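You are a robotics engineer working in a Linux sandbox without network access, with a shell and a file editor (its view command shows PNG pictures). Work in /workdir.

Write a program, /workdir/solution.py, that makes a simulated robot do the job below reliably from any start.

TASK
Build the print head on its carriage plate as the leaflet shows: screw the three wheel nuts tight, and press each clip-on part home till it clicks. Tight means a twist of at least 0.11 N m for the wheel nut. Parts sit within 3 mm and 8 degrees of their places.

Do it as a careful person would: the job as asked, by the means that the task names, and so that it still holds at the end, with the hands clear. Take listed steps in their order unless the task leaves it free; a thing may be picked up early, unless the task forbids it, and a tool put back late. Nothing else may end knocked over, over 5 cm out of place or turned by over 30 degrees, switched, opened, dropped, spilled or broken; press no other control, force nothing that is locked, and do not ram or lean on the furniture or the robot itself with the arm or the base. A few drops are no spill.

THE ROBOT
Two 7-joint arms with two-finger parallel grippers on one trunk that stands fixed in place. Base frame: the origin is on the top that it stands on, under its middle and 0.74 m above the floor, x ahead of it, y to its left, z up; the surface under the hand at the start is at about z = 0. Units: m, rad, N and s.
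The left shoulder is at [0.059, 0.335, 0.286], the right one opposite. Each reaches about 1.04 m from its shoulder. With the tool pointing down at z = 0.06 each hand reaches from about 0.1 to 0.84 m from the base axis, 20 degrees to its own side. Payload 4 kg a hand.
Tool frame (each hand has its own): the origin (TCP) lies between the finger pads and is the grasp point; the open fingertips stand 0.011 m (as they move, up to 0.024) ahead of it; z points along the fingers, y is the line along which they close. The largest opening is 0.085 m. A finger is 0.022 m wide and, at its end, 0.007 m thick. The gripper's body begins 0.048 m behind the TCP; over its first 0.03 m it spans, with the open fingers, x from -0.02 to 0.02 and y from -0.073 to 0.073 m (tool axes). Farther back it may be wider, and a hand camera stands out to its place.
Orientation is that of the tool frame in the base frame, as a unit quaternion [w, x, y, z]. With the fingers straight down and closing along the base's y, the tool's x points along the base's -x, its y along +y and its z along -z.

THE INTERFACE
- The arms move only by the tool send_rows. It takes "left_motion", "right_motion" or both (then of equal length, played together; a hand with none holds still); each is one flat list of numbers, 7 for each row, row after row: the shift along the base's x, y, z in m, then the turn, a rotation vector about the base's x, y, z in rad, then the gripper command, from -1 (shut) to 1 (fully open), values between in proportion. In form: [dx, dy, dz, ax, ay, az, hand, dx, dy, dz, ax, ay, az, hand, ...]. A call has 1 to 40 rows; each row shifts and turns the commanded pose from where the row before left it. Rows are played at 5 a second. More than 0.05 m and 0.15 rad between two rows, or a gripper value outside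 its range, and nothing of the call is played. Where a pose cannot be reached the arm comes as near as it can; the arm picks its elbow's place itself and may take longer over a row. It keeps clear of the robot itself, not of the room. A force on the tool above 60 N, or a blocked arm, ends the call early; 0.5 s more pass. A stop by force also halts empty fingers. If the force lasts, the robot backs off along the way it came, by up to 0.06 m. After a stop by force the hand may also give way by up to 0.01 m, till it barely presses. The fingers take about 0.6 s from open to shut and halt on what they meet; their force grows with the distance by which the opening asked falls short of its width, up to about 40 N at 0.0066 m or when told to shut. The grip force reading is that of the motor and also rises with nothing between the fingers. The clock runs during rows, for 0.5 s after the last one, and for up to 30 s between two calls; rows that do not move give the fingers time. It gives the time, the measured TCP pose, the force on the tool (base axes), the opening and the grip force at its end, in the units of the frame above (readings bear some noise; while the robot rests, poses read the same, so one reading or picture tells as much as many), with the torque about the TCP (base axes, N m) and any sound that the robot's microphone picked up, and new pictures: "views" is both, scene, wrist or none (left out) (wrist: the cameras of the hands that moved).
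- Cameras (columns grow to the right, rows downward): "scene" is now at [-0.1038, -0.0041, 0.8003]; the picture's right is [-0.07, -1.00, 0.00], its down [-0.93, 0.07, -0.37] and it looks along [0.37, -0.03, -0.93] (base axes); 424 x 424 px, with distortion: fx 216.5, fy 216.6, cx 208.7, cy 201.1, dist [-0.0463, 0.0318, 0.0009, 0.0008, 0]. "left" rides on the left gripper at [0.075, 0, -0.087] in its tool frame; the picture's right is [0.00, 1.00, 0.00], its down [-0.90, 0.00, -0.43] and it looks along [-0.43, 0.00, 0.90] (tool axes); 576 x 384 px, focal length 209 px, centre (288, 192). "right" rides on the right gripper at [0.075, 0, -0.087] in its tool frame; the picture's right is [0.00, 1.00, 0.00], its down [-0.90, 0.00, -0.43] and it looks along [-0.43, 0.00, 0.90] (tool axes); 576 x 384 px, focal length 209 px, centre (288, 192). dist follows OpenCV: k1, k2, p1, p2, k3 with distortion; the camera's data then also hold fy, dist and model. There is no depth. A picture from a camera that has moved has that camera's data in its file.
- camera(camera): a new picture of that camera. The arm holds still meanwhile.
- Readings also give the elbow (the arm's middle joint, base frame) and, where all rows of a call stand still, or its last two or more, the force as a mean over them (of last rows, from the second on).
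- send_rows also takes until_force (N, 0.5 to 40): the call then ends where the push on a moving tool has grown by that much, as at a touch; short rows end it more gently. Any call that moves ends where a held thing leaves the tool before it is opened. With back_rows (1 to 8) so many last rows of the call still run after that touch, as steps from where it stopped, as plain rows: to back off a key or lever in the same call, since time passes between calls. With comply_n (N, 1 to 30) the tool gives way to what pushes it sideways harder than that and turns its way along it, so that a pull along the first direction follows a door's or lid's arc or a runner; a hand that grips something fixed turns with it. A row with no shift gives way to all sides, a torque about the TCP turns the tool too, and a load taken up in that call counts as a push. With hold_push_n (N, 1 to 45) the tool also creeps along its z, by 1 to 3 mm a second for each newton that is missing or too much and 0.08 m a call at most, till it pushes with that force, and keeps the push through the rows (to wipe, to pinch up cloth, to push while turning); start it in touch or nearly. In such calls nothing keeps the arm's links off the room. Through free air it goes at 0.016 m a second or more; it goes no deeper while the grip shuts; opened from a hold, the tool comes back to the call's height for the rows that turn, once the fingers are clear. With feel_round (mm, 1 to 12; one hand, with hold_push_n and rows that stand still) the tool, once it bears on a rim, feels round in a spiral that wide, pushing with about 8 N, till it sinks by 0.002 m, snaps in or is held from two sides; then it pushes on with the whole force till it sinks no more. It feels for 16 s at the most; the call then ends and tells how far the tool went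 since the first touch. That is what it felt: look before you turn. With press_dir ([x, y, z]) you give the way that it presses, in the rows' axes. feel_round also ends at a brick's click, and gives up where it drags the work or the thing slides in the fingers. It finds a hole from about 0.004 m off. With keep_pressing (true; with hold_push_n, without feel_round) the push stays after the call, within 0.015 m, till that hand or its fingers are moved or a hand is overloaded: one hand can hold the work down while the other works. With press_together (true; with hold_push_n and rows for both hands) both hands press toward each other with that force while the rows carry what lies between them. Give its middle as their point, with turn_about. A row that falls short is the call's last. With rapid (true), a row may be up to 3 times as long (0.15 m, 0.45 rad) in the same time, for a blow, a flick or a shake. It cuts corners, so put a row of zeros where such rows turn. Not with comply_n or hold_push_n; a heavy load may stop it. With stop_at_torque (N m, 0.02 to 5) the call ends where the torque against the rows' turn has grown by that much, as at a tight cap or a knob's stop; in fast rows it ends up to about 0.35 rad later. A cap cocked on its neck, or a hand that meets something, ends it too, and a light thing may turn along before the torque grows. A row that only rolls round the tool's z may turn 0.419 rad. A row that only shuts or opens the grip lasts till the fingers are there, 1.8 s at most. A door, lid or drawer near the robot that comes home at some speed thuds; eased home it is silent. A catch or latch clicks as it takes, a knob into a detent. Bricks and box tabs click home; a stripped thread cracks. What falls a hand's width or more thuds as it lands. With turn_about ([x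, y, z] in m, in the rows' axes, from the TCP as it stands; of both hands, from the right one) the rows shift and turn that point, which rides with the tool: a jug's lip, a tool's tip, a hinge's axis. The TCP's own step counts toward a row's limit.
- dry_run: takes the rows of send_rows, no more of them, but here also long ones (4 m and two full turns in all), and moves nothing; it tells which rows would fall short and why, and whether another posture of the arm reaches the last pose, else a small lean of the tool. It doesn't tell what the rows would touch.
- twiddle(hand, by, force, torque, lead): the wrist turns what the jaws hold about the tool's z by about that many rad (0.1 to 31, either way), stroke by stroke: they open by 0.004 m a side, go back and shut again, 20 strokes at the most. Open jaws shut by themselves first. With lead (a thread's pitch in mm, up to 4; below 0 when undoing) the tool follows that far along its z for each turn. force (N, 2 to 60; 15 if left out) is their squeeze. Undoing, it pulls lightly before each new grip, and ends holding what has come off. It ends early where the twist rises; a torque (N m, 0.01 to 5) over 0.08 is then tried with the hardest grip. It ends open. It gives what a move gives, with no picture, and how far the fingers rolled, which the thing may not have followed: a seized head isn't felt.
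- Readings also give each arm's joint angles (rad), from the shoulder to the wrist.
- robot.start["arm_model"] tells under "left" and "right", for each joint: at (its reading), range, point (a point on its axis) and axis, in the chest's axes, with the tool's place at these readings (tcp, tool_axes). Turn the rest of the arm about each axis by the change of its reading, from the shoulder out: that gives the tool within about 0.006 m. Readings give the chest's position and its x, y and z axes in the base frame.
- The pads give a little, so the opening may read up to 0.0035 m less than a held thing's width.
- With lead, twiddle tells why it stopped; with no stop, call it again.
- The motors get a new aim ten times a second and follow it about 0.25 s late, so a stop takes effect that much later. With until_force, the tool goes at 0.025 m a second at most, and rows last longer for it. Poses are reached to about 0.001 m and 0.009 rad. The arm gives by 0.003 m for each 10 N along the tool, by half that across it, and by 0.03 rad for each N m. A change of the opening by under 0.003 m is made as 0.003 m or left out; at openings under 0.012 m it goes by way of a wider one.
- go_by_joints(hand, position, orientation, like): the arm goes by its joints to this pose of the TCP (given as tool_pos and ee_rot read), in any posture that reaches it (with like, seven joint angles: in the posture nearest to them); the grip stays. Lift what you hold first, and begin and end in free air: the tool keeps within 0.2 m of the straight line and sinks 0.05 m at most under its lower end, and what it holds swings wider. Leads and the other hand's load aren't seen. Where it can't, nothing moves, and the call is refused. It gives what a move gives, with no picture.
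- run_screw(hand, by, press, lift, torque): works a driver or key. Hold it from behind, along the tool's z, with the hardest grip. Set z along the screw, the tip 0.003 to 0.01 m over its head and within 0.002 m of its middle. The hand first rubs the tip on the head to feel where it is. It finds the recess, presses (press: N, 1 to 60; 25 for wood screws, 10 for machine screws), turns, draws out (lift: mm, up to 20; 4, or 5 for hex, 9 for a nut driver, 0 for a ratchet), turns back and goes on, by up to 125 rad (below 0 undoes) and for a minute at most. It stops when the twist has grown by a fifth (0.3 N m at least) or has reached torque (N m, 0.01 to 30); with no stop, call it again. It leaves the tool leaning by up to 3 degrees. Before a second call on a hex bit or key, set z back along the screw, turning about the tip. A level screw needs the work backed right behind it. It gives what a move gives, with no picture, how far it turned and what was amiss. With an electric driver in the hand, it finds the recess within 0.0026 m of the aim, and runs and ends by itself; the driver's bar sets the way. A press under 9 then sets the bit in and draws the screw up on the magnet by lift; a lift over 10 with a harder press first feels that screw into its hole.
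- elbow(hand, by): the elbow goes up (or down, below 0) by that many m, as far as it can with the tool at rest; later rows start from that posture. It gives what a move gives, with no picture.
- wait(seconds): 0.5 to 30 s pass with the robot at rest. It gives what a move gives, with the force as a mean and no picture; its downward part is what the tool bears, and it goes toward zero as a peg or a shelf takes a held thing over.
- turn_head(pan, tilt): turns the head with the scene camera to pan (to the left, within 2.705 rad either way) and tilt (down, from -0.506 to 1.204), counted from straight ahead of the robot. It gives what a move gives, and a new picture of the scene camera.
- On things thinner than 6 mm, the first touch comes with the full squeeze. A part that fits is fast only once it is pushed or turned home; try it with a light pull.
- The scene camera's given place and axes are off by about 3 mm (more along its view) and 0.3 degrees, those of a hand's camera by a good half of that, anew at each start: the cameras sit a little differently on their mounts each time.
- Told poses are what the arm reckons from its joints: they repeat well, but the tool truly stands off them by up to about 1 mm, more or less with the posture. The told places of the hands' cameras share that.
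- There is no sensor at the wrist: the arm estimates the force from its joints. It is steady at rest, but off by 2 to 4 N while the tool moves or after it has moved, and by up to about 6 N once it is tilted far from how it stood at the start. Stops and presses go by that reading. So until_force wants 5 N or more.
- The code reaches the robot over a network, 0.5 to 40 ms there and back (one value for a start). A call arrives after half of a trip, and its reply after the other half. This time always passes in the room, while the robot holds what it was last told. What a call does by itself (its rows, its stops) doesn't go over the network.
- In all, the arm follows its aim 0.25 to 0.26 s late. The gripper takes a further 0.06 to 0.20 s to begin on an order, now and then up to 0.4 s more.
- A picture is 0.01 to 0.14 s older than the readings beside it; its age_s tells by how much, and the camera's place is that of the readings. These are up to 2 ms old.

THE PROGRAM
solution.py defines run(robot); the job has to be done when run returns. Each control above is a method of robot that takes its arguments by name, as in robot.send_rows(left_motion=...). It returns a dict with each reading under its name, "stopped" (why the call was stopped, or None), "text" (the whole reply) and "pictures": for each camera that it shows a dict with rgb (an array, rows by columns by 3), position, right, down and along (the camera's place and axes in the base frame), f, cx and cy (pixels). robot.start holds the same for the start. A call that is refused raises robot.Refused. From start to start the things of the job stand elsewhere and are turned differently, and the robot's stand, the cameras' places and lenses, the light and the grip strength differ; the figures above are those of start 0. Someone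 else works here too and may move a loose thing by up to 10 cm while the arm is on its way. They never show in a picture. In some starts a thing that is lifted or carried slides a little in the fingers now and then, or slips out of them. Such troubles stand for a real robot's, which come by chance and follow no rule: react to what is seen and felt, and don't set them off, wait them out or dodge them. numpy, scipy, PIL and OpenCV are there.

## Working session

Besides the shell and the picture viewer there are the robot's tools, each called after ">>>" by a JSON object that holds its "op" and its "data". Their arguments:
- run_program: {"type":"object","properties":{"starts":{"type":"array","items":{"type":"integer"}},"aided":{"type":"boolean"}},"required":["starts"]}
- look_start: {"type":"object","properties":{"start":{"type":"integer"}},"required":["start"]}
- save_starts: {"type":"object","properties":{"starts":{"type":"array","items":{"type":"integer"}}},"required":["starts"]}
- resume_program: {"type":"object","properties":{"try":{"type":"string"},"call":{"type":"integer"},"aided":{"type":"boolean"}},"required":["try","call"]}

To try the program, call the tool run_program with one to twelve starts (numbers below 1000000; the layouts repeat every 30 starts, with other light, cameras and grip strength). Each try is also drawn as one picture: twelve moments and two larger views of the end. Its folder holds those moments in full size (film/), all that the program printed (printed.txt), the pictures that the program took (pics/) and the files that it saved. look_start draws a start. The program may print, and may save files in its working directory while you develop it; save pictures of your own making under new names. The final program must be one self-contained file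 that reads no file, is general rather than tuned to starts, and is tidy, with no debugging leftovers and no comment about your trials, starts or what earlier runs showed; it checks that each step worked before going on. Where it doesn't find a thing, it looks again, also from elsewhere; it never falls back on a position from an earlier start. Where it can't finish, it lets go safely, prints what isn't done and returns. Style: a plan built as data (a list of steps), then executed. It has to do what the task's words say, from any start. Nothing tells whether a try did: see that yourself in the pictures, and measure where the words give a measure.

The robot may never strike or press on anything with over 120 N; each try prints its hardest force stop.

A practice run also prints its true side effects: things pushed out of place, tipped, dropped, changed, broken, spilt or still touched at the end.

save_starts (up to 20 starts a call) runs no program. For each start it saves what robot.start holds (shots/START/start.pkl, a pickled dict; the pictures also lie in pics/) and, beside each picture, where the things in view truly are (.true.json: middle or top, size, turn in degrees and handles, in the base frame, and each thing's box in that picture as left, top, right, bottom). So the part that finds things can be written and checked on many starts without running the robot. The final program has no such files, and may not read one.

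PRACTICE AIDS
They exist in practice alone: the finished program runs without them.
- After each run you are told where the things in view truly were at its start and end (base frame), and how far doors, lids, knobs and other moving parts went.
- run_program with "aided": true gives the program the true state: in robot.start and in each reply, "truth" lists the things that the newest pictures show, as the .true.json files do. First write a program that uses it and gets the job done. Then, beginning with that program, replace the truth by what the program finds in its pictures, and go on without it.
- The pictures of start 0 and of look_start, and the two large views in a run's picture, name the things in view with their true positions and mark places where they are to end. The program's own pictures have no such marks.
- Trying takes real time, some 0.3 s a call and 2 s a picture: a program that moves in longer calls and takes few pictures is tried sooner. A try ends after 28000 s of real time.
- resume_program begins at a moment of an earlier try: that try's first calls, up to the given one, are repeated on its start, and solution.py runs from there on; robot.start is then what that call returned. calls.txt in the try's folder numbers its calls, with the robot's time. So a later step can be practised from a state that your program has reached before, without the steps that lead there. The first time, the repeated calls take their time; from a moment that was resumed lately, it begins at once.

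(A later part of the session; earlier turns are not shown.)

```bash
cd /workdir; ls; cat mk.sh; wc -l src/*
```

```text
dev
geo.py
mk.sh
pics
row0a.png
row0b.png
row1a.png
row1b.png
row2a.png
row2b.png
runs
shots
solution.py
src
src_v1
src_v2
src_v3
start0
tab.py
v.png
v2.png
v3.png
v4.png
#!/bin/bash
cd /workdir; cat src/*.py "$@" > solution.py && python3 -c "import ast;ast.parse(open('solution.py').read())"
  191 src/a_geom.py
  173 src/b_parts.py
  164 src/c_fit.py
  452 src/d_find.py
  227 src/e_arm.py
  220 src/f_grasp.py
  393 src/g_job.py
 1820 total
```

```bash
cd /workdir; cat src/a_geom.py src/b_parts.py
```

```text
"""Builds the print head on its carriage plate, in the order of the leaflet.

Lengths of shapes are given in mm, everything else in m and rad. A part's own frame is the one it has
on the finished plate: x to the right, y towards the wheels, z up, the origin under its middle.
"""
from collections import namedtuple
from contextlib import suppress
from dataclasses import dataclass
from functools import cached_property, lru_cache, partial
from itertools import product

import cv2
import numpy as np
from scipy.optimize import linprog
from scipy.spatial import ConvexHull
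from scipy.spatial.transform import Rotation

MM = 0.001
UP = np.array([0.0, 0.0, 1.0])
SIDES = [sign * axis for axis in np.eye(3) for sign in (1, -1)]


# ---------------------------------------------------------------- poses (4 x 4 matrices)

def turn(vector):
    return Rotation.from_rotvec(vector).as_matrix()


def turn_of(matrix):
    return Rotation.from_matrix(matrix[:3, :3]).as_rotvec()


def pose(place=(0, 0, 0), rotation=np.eye(3)):
    result = np.eye(4)
    result[:3, :3], result[:3, 3] = rotation, place
    return result


def spin(x=0.0, y=0.0, z=0.0):
    return pose(rotation=turn([x, y, z]))


def shift(x=0.0, y=0.0, z=0.0):
    return pose((x, y, z))


def inverse(frame):
    return pose(-frame[:3, :3].T @ frame[:3, 3], frame[:3, :3].T)


def apply(frame, points):
    return np.asarray(points) @ frame[:3, :3].T + frame[:3, 3]


def turned_about(frame, point, rotation):
    return pose(point) @ pose(rotation=rotation) @ pose(-point) @ frame


def twisted(frame, twist):
    """The frame after a small shift and turn, both in its own axes."""
    return frame @ pose(twist[:3], turn(twist[3:]))


def twist_between(first, second):
    step = inverse(first) @ second
    return np.r_[step[:3, 3], turn_of(step)]


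def norm(vector):
    return np.linalg.norm(vector, axis=-1)


def unit(vector):
    return vector / (norm(vector)[..., None] + 1e-12)


def wrap(angle):
    return (angle + np.pi) % (2 * np.pi) - np.pi


# ---------------------------------------------------------------- shapes made of convex pieces

Piece = namedtuple("Piece", "corners paint")
Mark = namedtuple("Mark", "line normal paint", defaults=[None])     # a line on a face; with a paint, a patch


def box(x0, x1, y0, y1, z0, z1, paint):
    return Piece(MM * np.array([(x, y, z) for x in (x0, x1) for y in (y0, y1) for z in (z0, z1)]), paint)


def prism(outline, z0, z1, paint):
    return Piece(MM * np.array([(x, y, z) for x, y in outline for z in (z0, z1)]), paint)


def circle(radius, z, at=(0, 0)):
    angles = np.linspace(0, 2 * np.pi, 25)
    return np.c_[at[0] + 1.005 * radius * np.cos(angles), at[1] + 1.005 * radius * np.sin(angles), np.full(25, z)]


def lathe(profile, paint, at=(0, 0)):
    """A round piece about z, from (radius, z) pairs."""
    return Piece(MM * np.vstack([circle(radius, z, at)[:-1] for radius, z in profile]), paint)


def lathe_y(profile, height, paint):
    """A round piece about a line along y, from (radius, y) pairs."""
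    return Piece(lathe(profile, paint).corners[:, [0, 2, 1]] + MM * height * UP, paint)


def ring(radius, z, paint=None):
    """A round mark on a part's top or, at z = 0, on its underside."""
    return Mark(MM * circle(radius, z), UP if z else -UP, paint)


def oblong(x, y, z, paint=None):
    return Mark(MM * np.array([(-x, -y, z), (x, -y, z), (x, y, z), (-x, y, z), (-x, -y, z)]), UP if z else -UP, paint)


class Solid:
    """Convex pieces that can hide things and be bumped into."""

    def __init__(self, pieces):
        self.pieces = pieces
        self.hulls = [ConvexHull(piece.corners) for piece in pieces]
        faces = [hull.equations[np.unique(hull.equations.round(5) + 0.0, axis=0, return_index=True)[1]]
                 for hull in self.hulls]
        self.planes = np.vstack(faces)
        self.firsts = np.cumsum([0] + [len(face) for face in faces[:-1]])
        self.corners = np.vstack([piece.corners for piece in pieces])
        self.middle = (self.corners.min(0) + self.corners.max(0)) / 2
        self.radius = norm(self.corners - self.middle).max()

    def gaps(self, points):
        """Distance of each point from each piece, below zero inside it."""
        return np.maximum.reduceat(points @ self.planes[:, :3].T + self.planes[:, 3], self.firsts, axis=1)

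    def hides(self, points, eye, grown=-0.12 * MM):
        """Which points have a piece between them and the eye."""
        height = points @ self.planes[:, :3].T + self.planes[:, 3] - grown
        slope = (eye - points) @ self.planes[:, :3].T
        crossing = -height / np.where(np.abs(slope) < 1e-12, 1e-12, slope)
        enter = np.maximum.reduceat(np.where(slope <= -1e-12, crossing, 0), self.firsts, axis=1)
        leave = np.minimum.reduceat(np.where(slope > -1e-12, crossing, 1), self.firsts, axis=1)
        return (np.maximum(enter, 0) < np.minimum(leave, 1)).any(1)


class Shape(Solid):
    """A solid with sample points on its edges and faces, to lay over pictures."""

    def __init__(self, pieces, marks=(), spacing=1.3 * MM, ups=SIDES):
        super().__init__(pieces)
        self.marks = marks
        self.ups = np.array(ups)        # the directions that may point up when it lies on flat ground
        self.paints = np.array([piece.paint for piece in pieces])
        edges = [edge for index in range(len(pieces)) for edge in self._edges_of(index)]
        edges += [(a, b, mark.normal, mark.normal, -1) for mark in marks for a, b in zip(mark.line, mark.line[1:])]
        rows = []
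        for a, b, left, right, index in edges:
            count = max(1, round(norm(b - a) / spacing))
            rows += [np.r_[a + (b - a) * (k + 0.5) / count, unit(b - a), left, right, index, norm(b - a) / count]
                     for k in range(count)]
        rows = np.array(rows)
        owner = rows[:, 12].astype(int)
        alike = (self.paints[None] == self.paints[owner][:, None]) & (np.arange(len(pieces)) != owner[:, None])
        buried = (self.gaps(rows[:, :3]) < np.where(alike, 0.05 * MM, -0.1 * MM)).any(1) & (owner >= 0)
        rows, self.owner = rows[~buried], owner[~buried]
        self.points, self.along, self.left, self.right = (rows[:, k:k + 3] for k in (0, 3, 6, 9))
        self.length = rows[:, 13]
        self.rounded = ((self.left * self.right).sum(1) > 0.94) & (self.owner >= 0)
        self.cloud = np.vstack([self.points[::2], self._skin(2.5 * spacing)])

    def _edges_of(self, index):
        hull = self.hulls[index]
        for face, (corners, neighbours) in enumerate(zip(hull.simplices, hull.neighbors)):
            for opposite, other in enumerate(neighbours):
                left, right = hull.equations[face, :3], hull.equations[other, :3]
                if other > face and left @ right < 0.9995:
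                    a, b = hull.points[np.delete(corners, opposite)]
                    yield a, b, left, right, index

    def _skin(self, spacing):
        """Points spread evenly over the outer faces."""
        triangles = np.vstack([hull.points[hull.simplices] for hull in self.hulls])
        normals = np.vstack([hull.equations[:, :3] for hull in self.hulls])
        sides = triangles[:, 1:] - triangles[:, :1]
        total = np.cumsum(norm(np.cross(sides[:, 0], sides[:, 1])) / 2)
        chosen = np.searchsorted(total, np.arange(spacing ** 2 / 2, total[-1], spacing ** 2))
        weights = np.arange(len(chosen))[:, None] * np.array([0.75488, 0.56984]) % 1
        weights = np.where(weights.sum(1, keepdims=True) > 1, 1 - weights, weights)
        points = triangles[chosen, 0] + np.einsum("nk,nkd->nd", weights, sides[chosen])
        return points[self.gaps(points + 0.1 * MM * normals[chosen]).min(1) > 0]


# ---------------------------------------------------------------- the parts, the board and the hand

# Where a part can be taken: the point between the pads, the axis they close along, the width there,
# and how far past the point the fingertips should reach.
Handle = namedtuple("Handle", "point axis width depth")


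def handle(point, axis, width, depth=3):
    return Handle(MM * np.array(point, float), np.eye(3)["xyz".index(axis)], MM * width, MM * depth)


@dataclass(eq=False)
class Kind:
    name: str
    paint: str                  # the one to look for
    shape: Shape
    handles: list
    turns: int = 1              # how many turns about z leave it the same; 0 if it is round
    two_sided: bool = False     # whether it is the same upside down
    twins: tuple = ()           # turned frames in which its outline is the same; only details tell them apart

    @cached_property
    def painted(self):
        return np.vstack([piece.corners for piece in self.shape.pieces if piece.paint == self.paint])

    @cached_property
    def spot(self):
        return (self.painted.min(0) + self.painted.max(0)) / 2


def rolled(axis, height, count):
    """The frames turned by equal steps about a level axis so many mm high."""
    return tuple(turned_about(np.eye(4), MM * height * UP, turn(2 * np.pi * k / count * np.eye(3)["xy".index(axis)]))
                 for k in range(1, count))


def both_sides(x0, x1, *rest):
    return [box(x0, x1, *rest), box(-x1, -x0, *rest)]


SPACER = Kind("spacer", "red", Shape(
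    [lathe([(6, 0), (6, 10)], "red")], [ring(3.5, 10, "hollow"), ring(3.5, 0, "hollow")], 1.0 * MM),
    [handle((0, 0, 5), "x", 12)], turns=0, two_sided=True)
WHEEL = Kind("wheel", "black", Shape(
    [lathe([(9.5, 0), (12, 2.5), (12, 7.5), (9.5, 10)], "black")],
    [ring(radius, z, paint) for z in (0, 10) for radius, paint in ((8.3, "metal"), (2.9, "any"))]),
    [handle((0, 0, 5), "x", 24)], turns=0, two_sided=True)
NUT = Kind("nut", "blue", Shape(
    [lathe([(10.3, 6), (10.3, 14)], "blue"), lathe([(6, 0), (6, 6)], "blue")], [ring(2.6, 14, "hollow"), ring(3.5, 0, "hollow")]),
    [handle((0, 0, 10), "x", 20.6, 4)], turns=0)
SADDLE = Kind("saddle", "green", Shape(
    [box(-13.5, 13.5, -30, 27, 0, 7, "green"), box(-18, 18, -30, -25.2, 0, 7, "green"),
     box(-18, 18, 12.2, 27, 0, 7, "green"), *both_sides(10, 13.5, -11.5, 10, 6, 12, "green"),
     *both_sides(6.7, 13.7, 17.1, 22.1, 6, 31.6, "green")]),
    [handle((0, -1, 6), "x", 27), handle((0, -1.5, 3.5), "y", 57), handle((0, -18, 3.5), "z", 7)])
HOT_END = Kind("hot end", "red", Shape(
    [lathe_y([(11, -11), (11, 13.1)], 11, "metal"), lathe_y([(7.9, 13.1), (7.9, 18.5)], 11, "metal"),
     lathe_y([(6, 18.5), (6, 24.6)], 11, "metal"), lathe_y([(7.9, 24.6), (7.9, 28.7)], 11, "metal"),
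     box(-7.8, 7.8, -25.3, -14.8, 1, 17.7, "red"), lathe_y([(3.5, -25.3), (3.5, -28.5), (0.7, -31.2)], 11, "any")],
    ups=unit(np.array([(0, 0, 1), (3, 0, 1), (-3, 0, 1), (0, 1, 0), (0, -1, 0)]))),
    [handle((0, 1, 11), "x", 22), handle((0, -1.25, 11), "y", 59.9), handle((0, 1, 11), "z", 22)])
CLAMP = Kind("clamp", "orange", Shape(
    [box(-16.8, 16.8, -5.5, 5.5, 0, 11, "orange")], [oblong(14.3, 3.1, 0, "hollow")]),
    [handle((0, 0, 5.5), "x", 33.6, 2.5), handle((0, 0, 5.5), "y", 11, 1), handle((0, 0, 5.5), "z", 11)],
    turns=2, twins=rolled("x", 5.5, 4))
SHROUD = Kind("shroud", "white", Shape(
    [*both_sides(14.2, 18.2, -18.2, 18.2, 0, 31, "white"), box(-18.2, 18.2, -18.2, 18.2, 31, 37.5, "white")],
    [oblong(16, 16, 37.5), ring(13, 35.5, "any")]),
    [handle((0, 0, 28), "x", 36.4, 5), handle((0, 0, 33), "y", 36.4)], turns=2)
FAN = Kind("fan", "black", Shape(
    [box(-15, 15, -15, 15, 0, 10, "black")], [ring(6.5, 10, "orange")]),
    [handle((0, 0, 7), "x", 30, 2.5), handle((0, 0, 5), "z", 10)], turns=4)
GUARD = Kind("guard", "yellow", Shape(
    [box(-17.8, 17.8, -17.8, 17.8, 0, 8.7, "yellow")]),
    [handle((0, 0, 5), "x", 35.6, 2.5), handle((0, 0, 4.35), "z", 8.7)], turns=4, twins=rolled("x", 4.35, 2))
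GRILLE = MM * np.array([circle(radius, 8.3) for radius in (5.5, 7.8, 10, 12.3)])        # gap, bar, gap, bar
BLOWER = Kind("blower", "teal", Shape(
    [box(-15, 15, -15, 15, 0, 13, "black"),
     prism([(-13.5, -15), (8, -15), (-18.2, -32), (-23.8, -29.2)], 0, 9.6, "teal")], [ring(5.7, 13, "metal")]),
    [handle((12, 0, 6.5), "y", 30), handle((0, 0, 6.5), "x", 30), handle((0, 0, 6.5), "z", 13)])
PROBE = Kind("probe", "purple", Shape(
    [box(-7, 7, -14, 14, 0, 15, "purple"), lathe_y([(5, -14), (5, -20), (3.1, -24)], 8, "white"),
     lathe_y([(0.8, -24), (0.8, -32)], 8, "any")], [oblong(4.3, 9.3, 0, "hollow")]),
    [handle((0, 0, 7.5), "x", 14, -1), handle((0, 0, 7.5), "z", 15), handle((0, -19, 8), "x", 10, 2)],
    twins=rolled("y", 7.5, 4))
BELT_GRIP = Kind("belt grip", "grey", Shape(
    [box(-9, 9, -7.5, 7.5, 0, 9, "grey"), box(-9, 9, -7.5, -1, 9, 15, "grey"), box(-9, 9, 1, 7.5, 9, 15, "grey")],
    [oblong(9, 1, 15, "any"), oblong(5.3, 4.3, 0, "hollow")]),
    [handle((0, 0, 6), "y", 15, 2), handle((0, 0, 6), "x", 18, 2), handle((0, 0, 7.5), "z", 15)], turns=2)

# The board's frame has its origin in the middle of the plate's top, which lies this high over the table.
PLATE_TOP = 0.013
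PLATE_HALF = (71.5, 75.5)
STUDS = [(-35, 58), (35, 58), (0, 18)]
STUD_HEIGHT = 32.5
BOSSES = [(-56, 16, 4.75, 3.75), (56, 16, 4.75, 3.75), (-50, -40, 3.75, 8.75), (50, -40, 6.75, 8.75),
          (0, -34, 4.75, 13.75)]


def plate_shape():
    """Studs, bosses and those stretches of the plate's rim that its jig leaves free."""
    x, y = PLATE_HALF
    stretches = [[(a * x, b * 15, 0), (a * x, b * 55, 0)] for a in (1, -1) for b in (1, -1)]
    stretches += [[(b * 15, a * y, 0), (b * 52, a * y, 0)] for a in (1, -1) for b in (1, -1)]
    pieces = [box(u - w, u + w, v - d, v + d, 0, 3, "black") for u, v, w, d in BOSSES]
    pieces += [lathe([(2.5, 0), (2.5, STUD_HEIGHT)], "metal", at) for at in STUDS]
    return Shape(pieces, [Mark(MM * np.array(line), UP) for line in stretches], 1.8 * MM)


PLATE = plate_shape()
BOARD = Shape([box(-360, 360, -110, 170, -13, -4, "wood"), box(-72, 72, -76, 76, -4, 0, "metal"),
               box(-360, 360, -110, -104, -4, 0, "wood"), box(-360, 360, 164, 170, -4, 0, "wood"),
               *both_sides(354, 360, -110, 170, -4, 0, "wood"), box(-351, -229, 155, 163, -4, 21, "wood"),
               box(-78, 78, -82, 82, -4, -0.5, "grey")], spacing=3 * MM)
LEAFLET_FOOT, LEAFLET_LEAN = 0.2, 0.53       # it stands behind the board and leans back


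def fingertip(opening):
    """How far the fingertips stand ahead of the TCP; they swing on links."""
    return np.sqrt(0.05715 ** 2 - (opening / 2 - 0.0049) ** 2) - 0.032


WRIST = [lathe([(60, -370), (60, -250), (48, -85)], "hand"), box(30, 92, -17, 17, -122, -78, "hand")]


def hand_pieces(opening):
    tip, half = fingertip(opening) / MM, opening / 2 / MM
    pieces = [box(-22, 22, -45, 45, -85, -48, "hand")]
    pad = [(7.5, 0), (11, 3.5), (11, 38), (-11, 38), (-11, 3.5), (-7.5, 0)]
    back = [(6.5, 6), (11, 6), (12.7, 10), (12.7, 40), (6.5, 40)]
    heel = [(6.5, 38), (16, 38), (35, 47), (42, 65), (6.5, 48)]
    knuckle = [(half - 1, tip - 40), (half + 12, tip - 39), (half + 40, tip - 65), (66, -70), (6, -62)]
    for side in (1, -1):
        corners = [[(x, half + y, tip - z) for x, z in pad for y in (0, 6.7)],
                   *([(x, half + y, tip - z) for x in (-8, 8) for y, z in link] for link in (back, heel)),
                   [(x, y, z) for x in (-19.5, 19.5) for y, z in knuckle]]
        pieces += [Piece(MM * np.multiply(points, (1, side, 1)), "hand") for points in corners]
    return pieces


@lru_cache(maxsize=None)
def hand_solid(millimetres, with_wrist=False):
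    return Solid(hand_pieces(millimetres * MM) + WRIST * with_wrist)


COLUMN = Solid([lathe([(50, 0), (50, 330)], "robot"), lathe([(62, 0), (62, 12)], "robot")])     # under an arm or the head


# ---------------------------------------------------------------- the plan: the leaflet's steps

# The seat is in mm on the plate. A part is lined up `hover` mm over it, and has found its way in once it is
# under `entry` mm.
Step = namedtuple("Step", "action kind seat hover entry", defaults=[9, 2.2])

PLAN = [*(Step("lay", SPACER, (*stud, 0), hover=36, entry=29) for stud in STUDS),
        *(Step("lay", WHEEL, (*stud, 10), hover=26, entry=19) for stud in STUDS),
        *(Step("screw", NUT, (*stud, 20.5), hover=16, entry=8) for stud in STUDS),
        Step("clip", SADDLE, (0, -36.7, 0)),
        Step("lay", HOT_END, (0, -37.9, 7), hover=26),
        Step("clip", CLAMP, (0, -17.1, 27.4)),
        Step("clip", SHROUD, (0, -43, 0), hover=26),
        Step("clip", FAN, (0, -43, 34)),
        Step("clip", GUARD, (0, -43, 38.3)),
        Step("clip", BLOWER, (50, -40, 0)),
        Step("clip", PROBE, (-50, -40, 0)),
        Step("clip", BELT_GRIP, (-56, 16, 0)),
        Step("clip", BELT_GRIP, (56, 16, 0))]


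def seat_of(step, board):
    return board @ pose(MM * np.array(step.seat))
```

```bash
cd /workdir; cat src/c_fit.py
```

```text
# ---------------------------------------------------------------- laying shapes over pictures

Edges = namedtuple("Edges", "points found across weight")


class View:
    """One picture of a hand's camera, with what stood in the way when it was taken."""

    def __init__(self, picture, arm):
        self.arm, self.tool = arm, arm.tool
        axes = np.array([picture["right"], picture["down"], picture["along"]]).T
        self.told = pose(picture["position"], Rotation.from_matrix(axes).as_matrix())
        self.focal, self.centre = picture["f"], np.array([picture["cx"], picture["cy"]]) - 0.5
        self.rgb = picture["rgb"]
        self.image = cv2.GaussianBlur(self.rgb.astype(np.float32), (0, 0), 0.6)
        self.size = np.array(self.rgb.shape[1::-1])
        self.blinds = [(hand_solid(round(arm.opening / MM)), self.tool)] + [(COLUMN, foot) for foot in arm.feet]

    @property
    def camera(self):
        return self.told @ self.arm.trim

    @cached_property
    def layers(self):
        return Layers(self)

    def project(self, points):
        local = apply(inverse(self.camera), points)
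        return local[..., :2] / np.maximum(local[..., 2:], 0.005) * self.focal + self.centre

    def ray(self, pixels):
        flat = (np.asarray(pixels) - self.centre) / self.focal
        return np.concatenate([flat, np.ones_like(flat[..., :1])], axis=-1) @ self.camera[:3, :3].T

    def on_level(self, pixels, height):
        eye, ray = self.camera[:3, 3], self.ray(pixels)
        return eye + ray * ((height - eye[2]) / np.minimum(ray[..., 2], -1e-3))[..., None]

    def sample(self, pixels, image=None):
        pixels = np.asarray(pixels, np.float32)
        return cv2.remap(self.image if image is None else image, pixels[..., 0], pixels[..., 1], cv2.INTER_LINEAR,
                         borderMode=cv2.BORDER_REPLICATE)

    def shows(self, points, others=()):
        """Which points are in the frame and hidden neither by the hand nor by the other solids."""
        pixels, eye = self.project(points), self.camera[:3, 3]
        shown = ((pixels > 4) & (pixels < self.size - 5)).all(1)
        for solid, frame in [*self.blinds, *others]:
            back = inverse(frame)
            local, source = apply(back, points), apply(back, eye)
            way = unit(source - local)
            near = shown & (norm(np.cross(solid.middle - local, way)) < solid.radius)
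            if near.any():
                shown[near] = ~solid.hides(local[near], source, 0.6 * MM)
        return shown

    def outline(self, shape, frame, others=()):
        """Indices of the shape's edge points that show, and whether each lies on a silhouette."""
        eye = apply(inverse(frame), self.camera[:3, 3])
        way = unit(eye - shape.points)
        left, right = (shape.left * way).sum(1), (shape.right * way).sum(1)
        silhouette = (left > 0) != (right > 0)
        chosen = np.flatnonzero(np.where(shape.rounded, silhouette, np.maximum(left, right) > 0.05))
        chosen = chosen[self.shows(apply(frame, shape.points[chosen]), others)]
        chosen = chosen[~shape.hides(shape.points[chosen], eye)]
        return chosen, silhouette[chosen]

    def edges(self, shape, frame, reach, others=()):
        """The picture's edges within so many pixels of the shape's."""
        chosen, silhouette = self.outline(shape, frame, others)
        if len(chosen) < 3:
            return Edges(np.zeros((0, 3)), np.zeros((0, 2)), np.zeros((0, 2)), np.zeros(0))
        points = shape.points[chosen]
        pixels = self.project(apply(frame, points))
        along = unit(self.project(apply(frame, points + 0.1 * MM * shape.along[chosen])) - pixels)
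        across = along[:, ::-1] * [1, -1]
        steps = np.arange(-reach - 1, reach + 1.01, 0.5)
        lines = pixels[:, None] + steps[:, None] * across[:, None]
        profile = sum(self.sample(lines + aside * along[:, None]) for aside in (-0.8, 0, 0.8)) / 3
        slope = norm(profile[:, 2:] - profile[:, :-2])
        before, here, after = slope[:, :-2], slope[:, 1:-1], slope[:, 2:]
        merit = np.minimum(here, 40 + 0.2 * here) * (here >= before) * (here > after)
        merit *= np.exp(-0.5 * (steps[2:-2] / (0.8 * reach)) ** 2)
        best = np.arange(len(chosen)), merit.argmax(1)
        bend = np.minimum(before[best] - 2 * here[best] + after[best], -1e-6)
        offset = steps[2:-2][best[1]] + 0.5 * np.clip(0.5 * (before[best] - after[best]) / bend, -0.5, 0.5)
        weight = np.clip((here[best] - 5) / 20, 0, 1) * (merit[best] > 0)
        weight *= np.minimum(shape.length[chosen] / (1.3 * MM), 1.5)

        # A crease that runs close beside another edge is blurred into it.
        apart = pixels[None] - pixels[:, None]
        sideways = np.abs((apart * across[:, None]).sum(2))
        beside = (np.abs((apart * along[:, None]).sum(2)) < 1.5) & (sideways > 0.5) & (np.abs(across @ across.T) > 0.8)
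        weight *= np.where(silhouette, 1, np.clip((np.where(beside, sideways, 9).min(1) - 2.5) / 2, 0, 1))
        return Edges(points, pixels + offset[:, None] * across, across, weight)


def spread(shifts, turns):
    """Standard deviations of a pose, from mm and degrees along or about x, y and z."""
    return np.r_[MM * np.broadcast_to(shifts, 3), np.radians(np.broadcast_to(turns, 3))]


def edge_equations(view, frame, edges, reach):
    """Weighted misses in pixels, and how a twist of the shape and one of the camera change them."""
    relative = inverse(view.camera) @ frame
    local = apply(relative, edges.points)
    flat = local[:, :2] / local[:, 2:]
    miss = ((flat * view.focal + view.centre - edges.found) * edges.across).sum(1)
    pull = np.c_[edges.across, -(edges.across * flat).sum(1)] * view.focal / local[:, 2:]
    own = pull @ relative[:3, :3]
    trust = np.sqrt(edges.weight / (1 + (miss / max(0.35, reach / 4)) ** 2)) / max(0.6, reach / 3)
    return (trust * miss, trust[:, None] * np.c_[own, np.cross(edges.points, own)],
            -trust[:, None] * np.c_[pull, np.cross(local, pull)])


def fit(views, shape, guess, doubt, reaches=(4, 3, 2, 1.5, 1.5), others=(), level=False):
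    """The pose near the guess at which the shape's edges lie on those of the pictures.

    The doubt is along the shape's own axes or, with level, along the base's.
    """
    frame = guess
    axes = np.kron(np.eye(2), guess[:3, :3] if level else np.eye(3)) / doubt[:, None]
    for reach in reaches:
        found = [view.edges(shape, frame, reach, others) for view in views]
        for _ in range(2):
            misses, slopes, _ = zip(*(edge_equations(view, frame, edges, reach) for view, edges in zip(views, found)))
            misses, slopes = np.concatenate([*misses, axes @ twist_between(guess, frame)]), np.vstack([*slopes, axes])
            frame = twisted(frame, -np.linalg.solve(slopes.T @ slopes, slopes.T @ misses))
    return frame


def agreement(views, shape, frame, others=()):
    """The share of the shape's edges that the pictures confirm, and how many edge points show."""
    hits = []
    for view in views:
        edges = view.edges(shape, frame, 2, others)
        miss = norm(view.project(apply(frame, edges.points)) - edges.found)
        hits.append(np.minimum(3 * edges.weight, 1) * np.exp(-0.5 * (miss / 0.6) ** 2))
    hits = np.concatenate(hits)
    return (hits.mean() if len(hits) else 0.0), len(hits)


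def calibrate(views, guess, others=()):
    """Finds the plate, and with it how each hand's camera sits on its mount."""
    arms = list(dict.fromkeys(view.arm for view in views))
    doubts = np.concatenate([spread((20, 20, 0.01), (0.05, 0.05, 10))] + [spread(3, 0.4)] * len(arms))
    frame = guess
    for reach in (7, 5, 4, 3, 2, 2, 1.5, 1.5):
        found = [view.edges(PLATE, frame, reach, others) for view in views]
        for _ in range(2):
            off = [twist_between(guess, frame)] + [twist_between(np.eye(4), arm.trim) for arm in arms]
            misses, slopes = [np.concatenate(off) / doubts], [np.diag(1 / doubts)]
            for view, edges in zip(views, found):
                miss, by_plate, by_camera = edge_equations(view, frame, edges, reach)
                misses.append(miss)
                slopes.append(np.hstack([by_plate] + [by_camera * (arm is view.arm) for arm in arms]))
            misses, slopes = np.concatenate(misses), np.vstack(slopes)
            step = -np.linalg.solve(slopes.T @ slopes, slopes.T @ misses).reshape(-1, 6)
            frame = twisted(frame, step[0])
            for arm, twist in zip(arms, step[1:]):
                arm.trim = twisted(arm.trim, twist)
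    return frame
```

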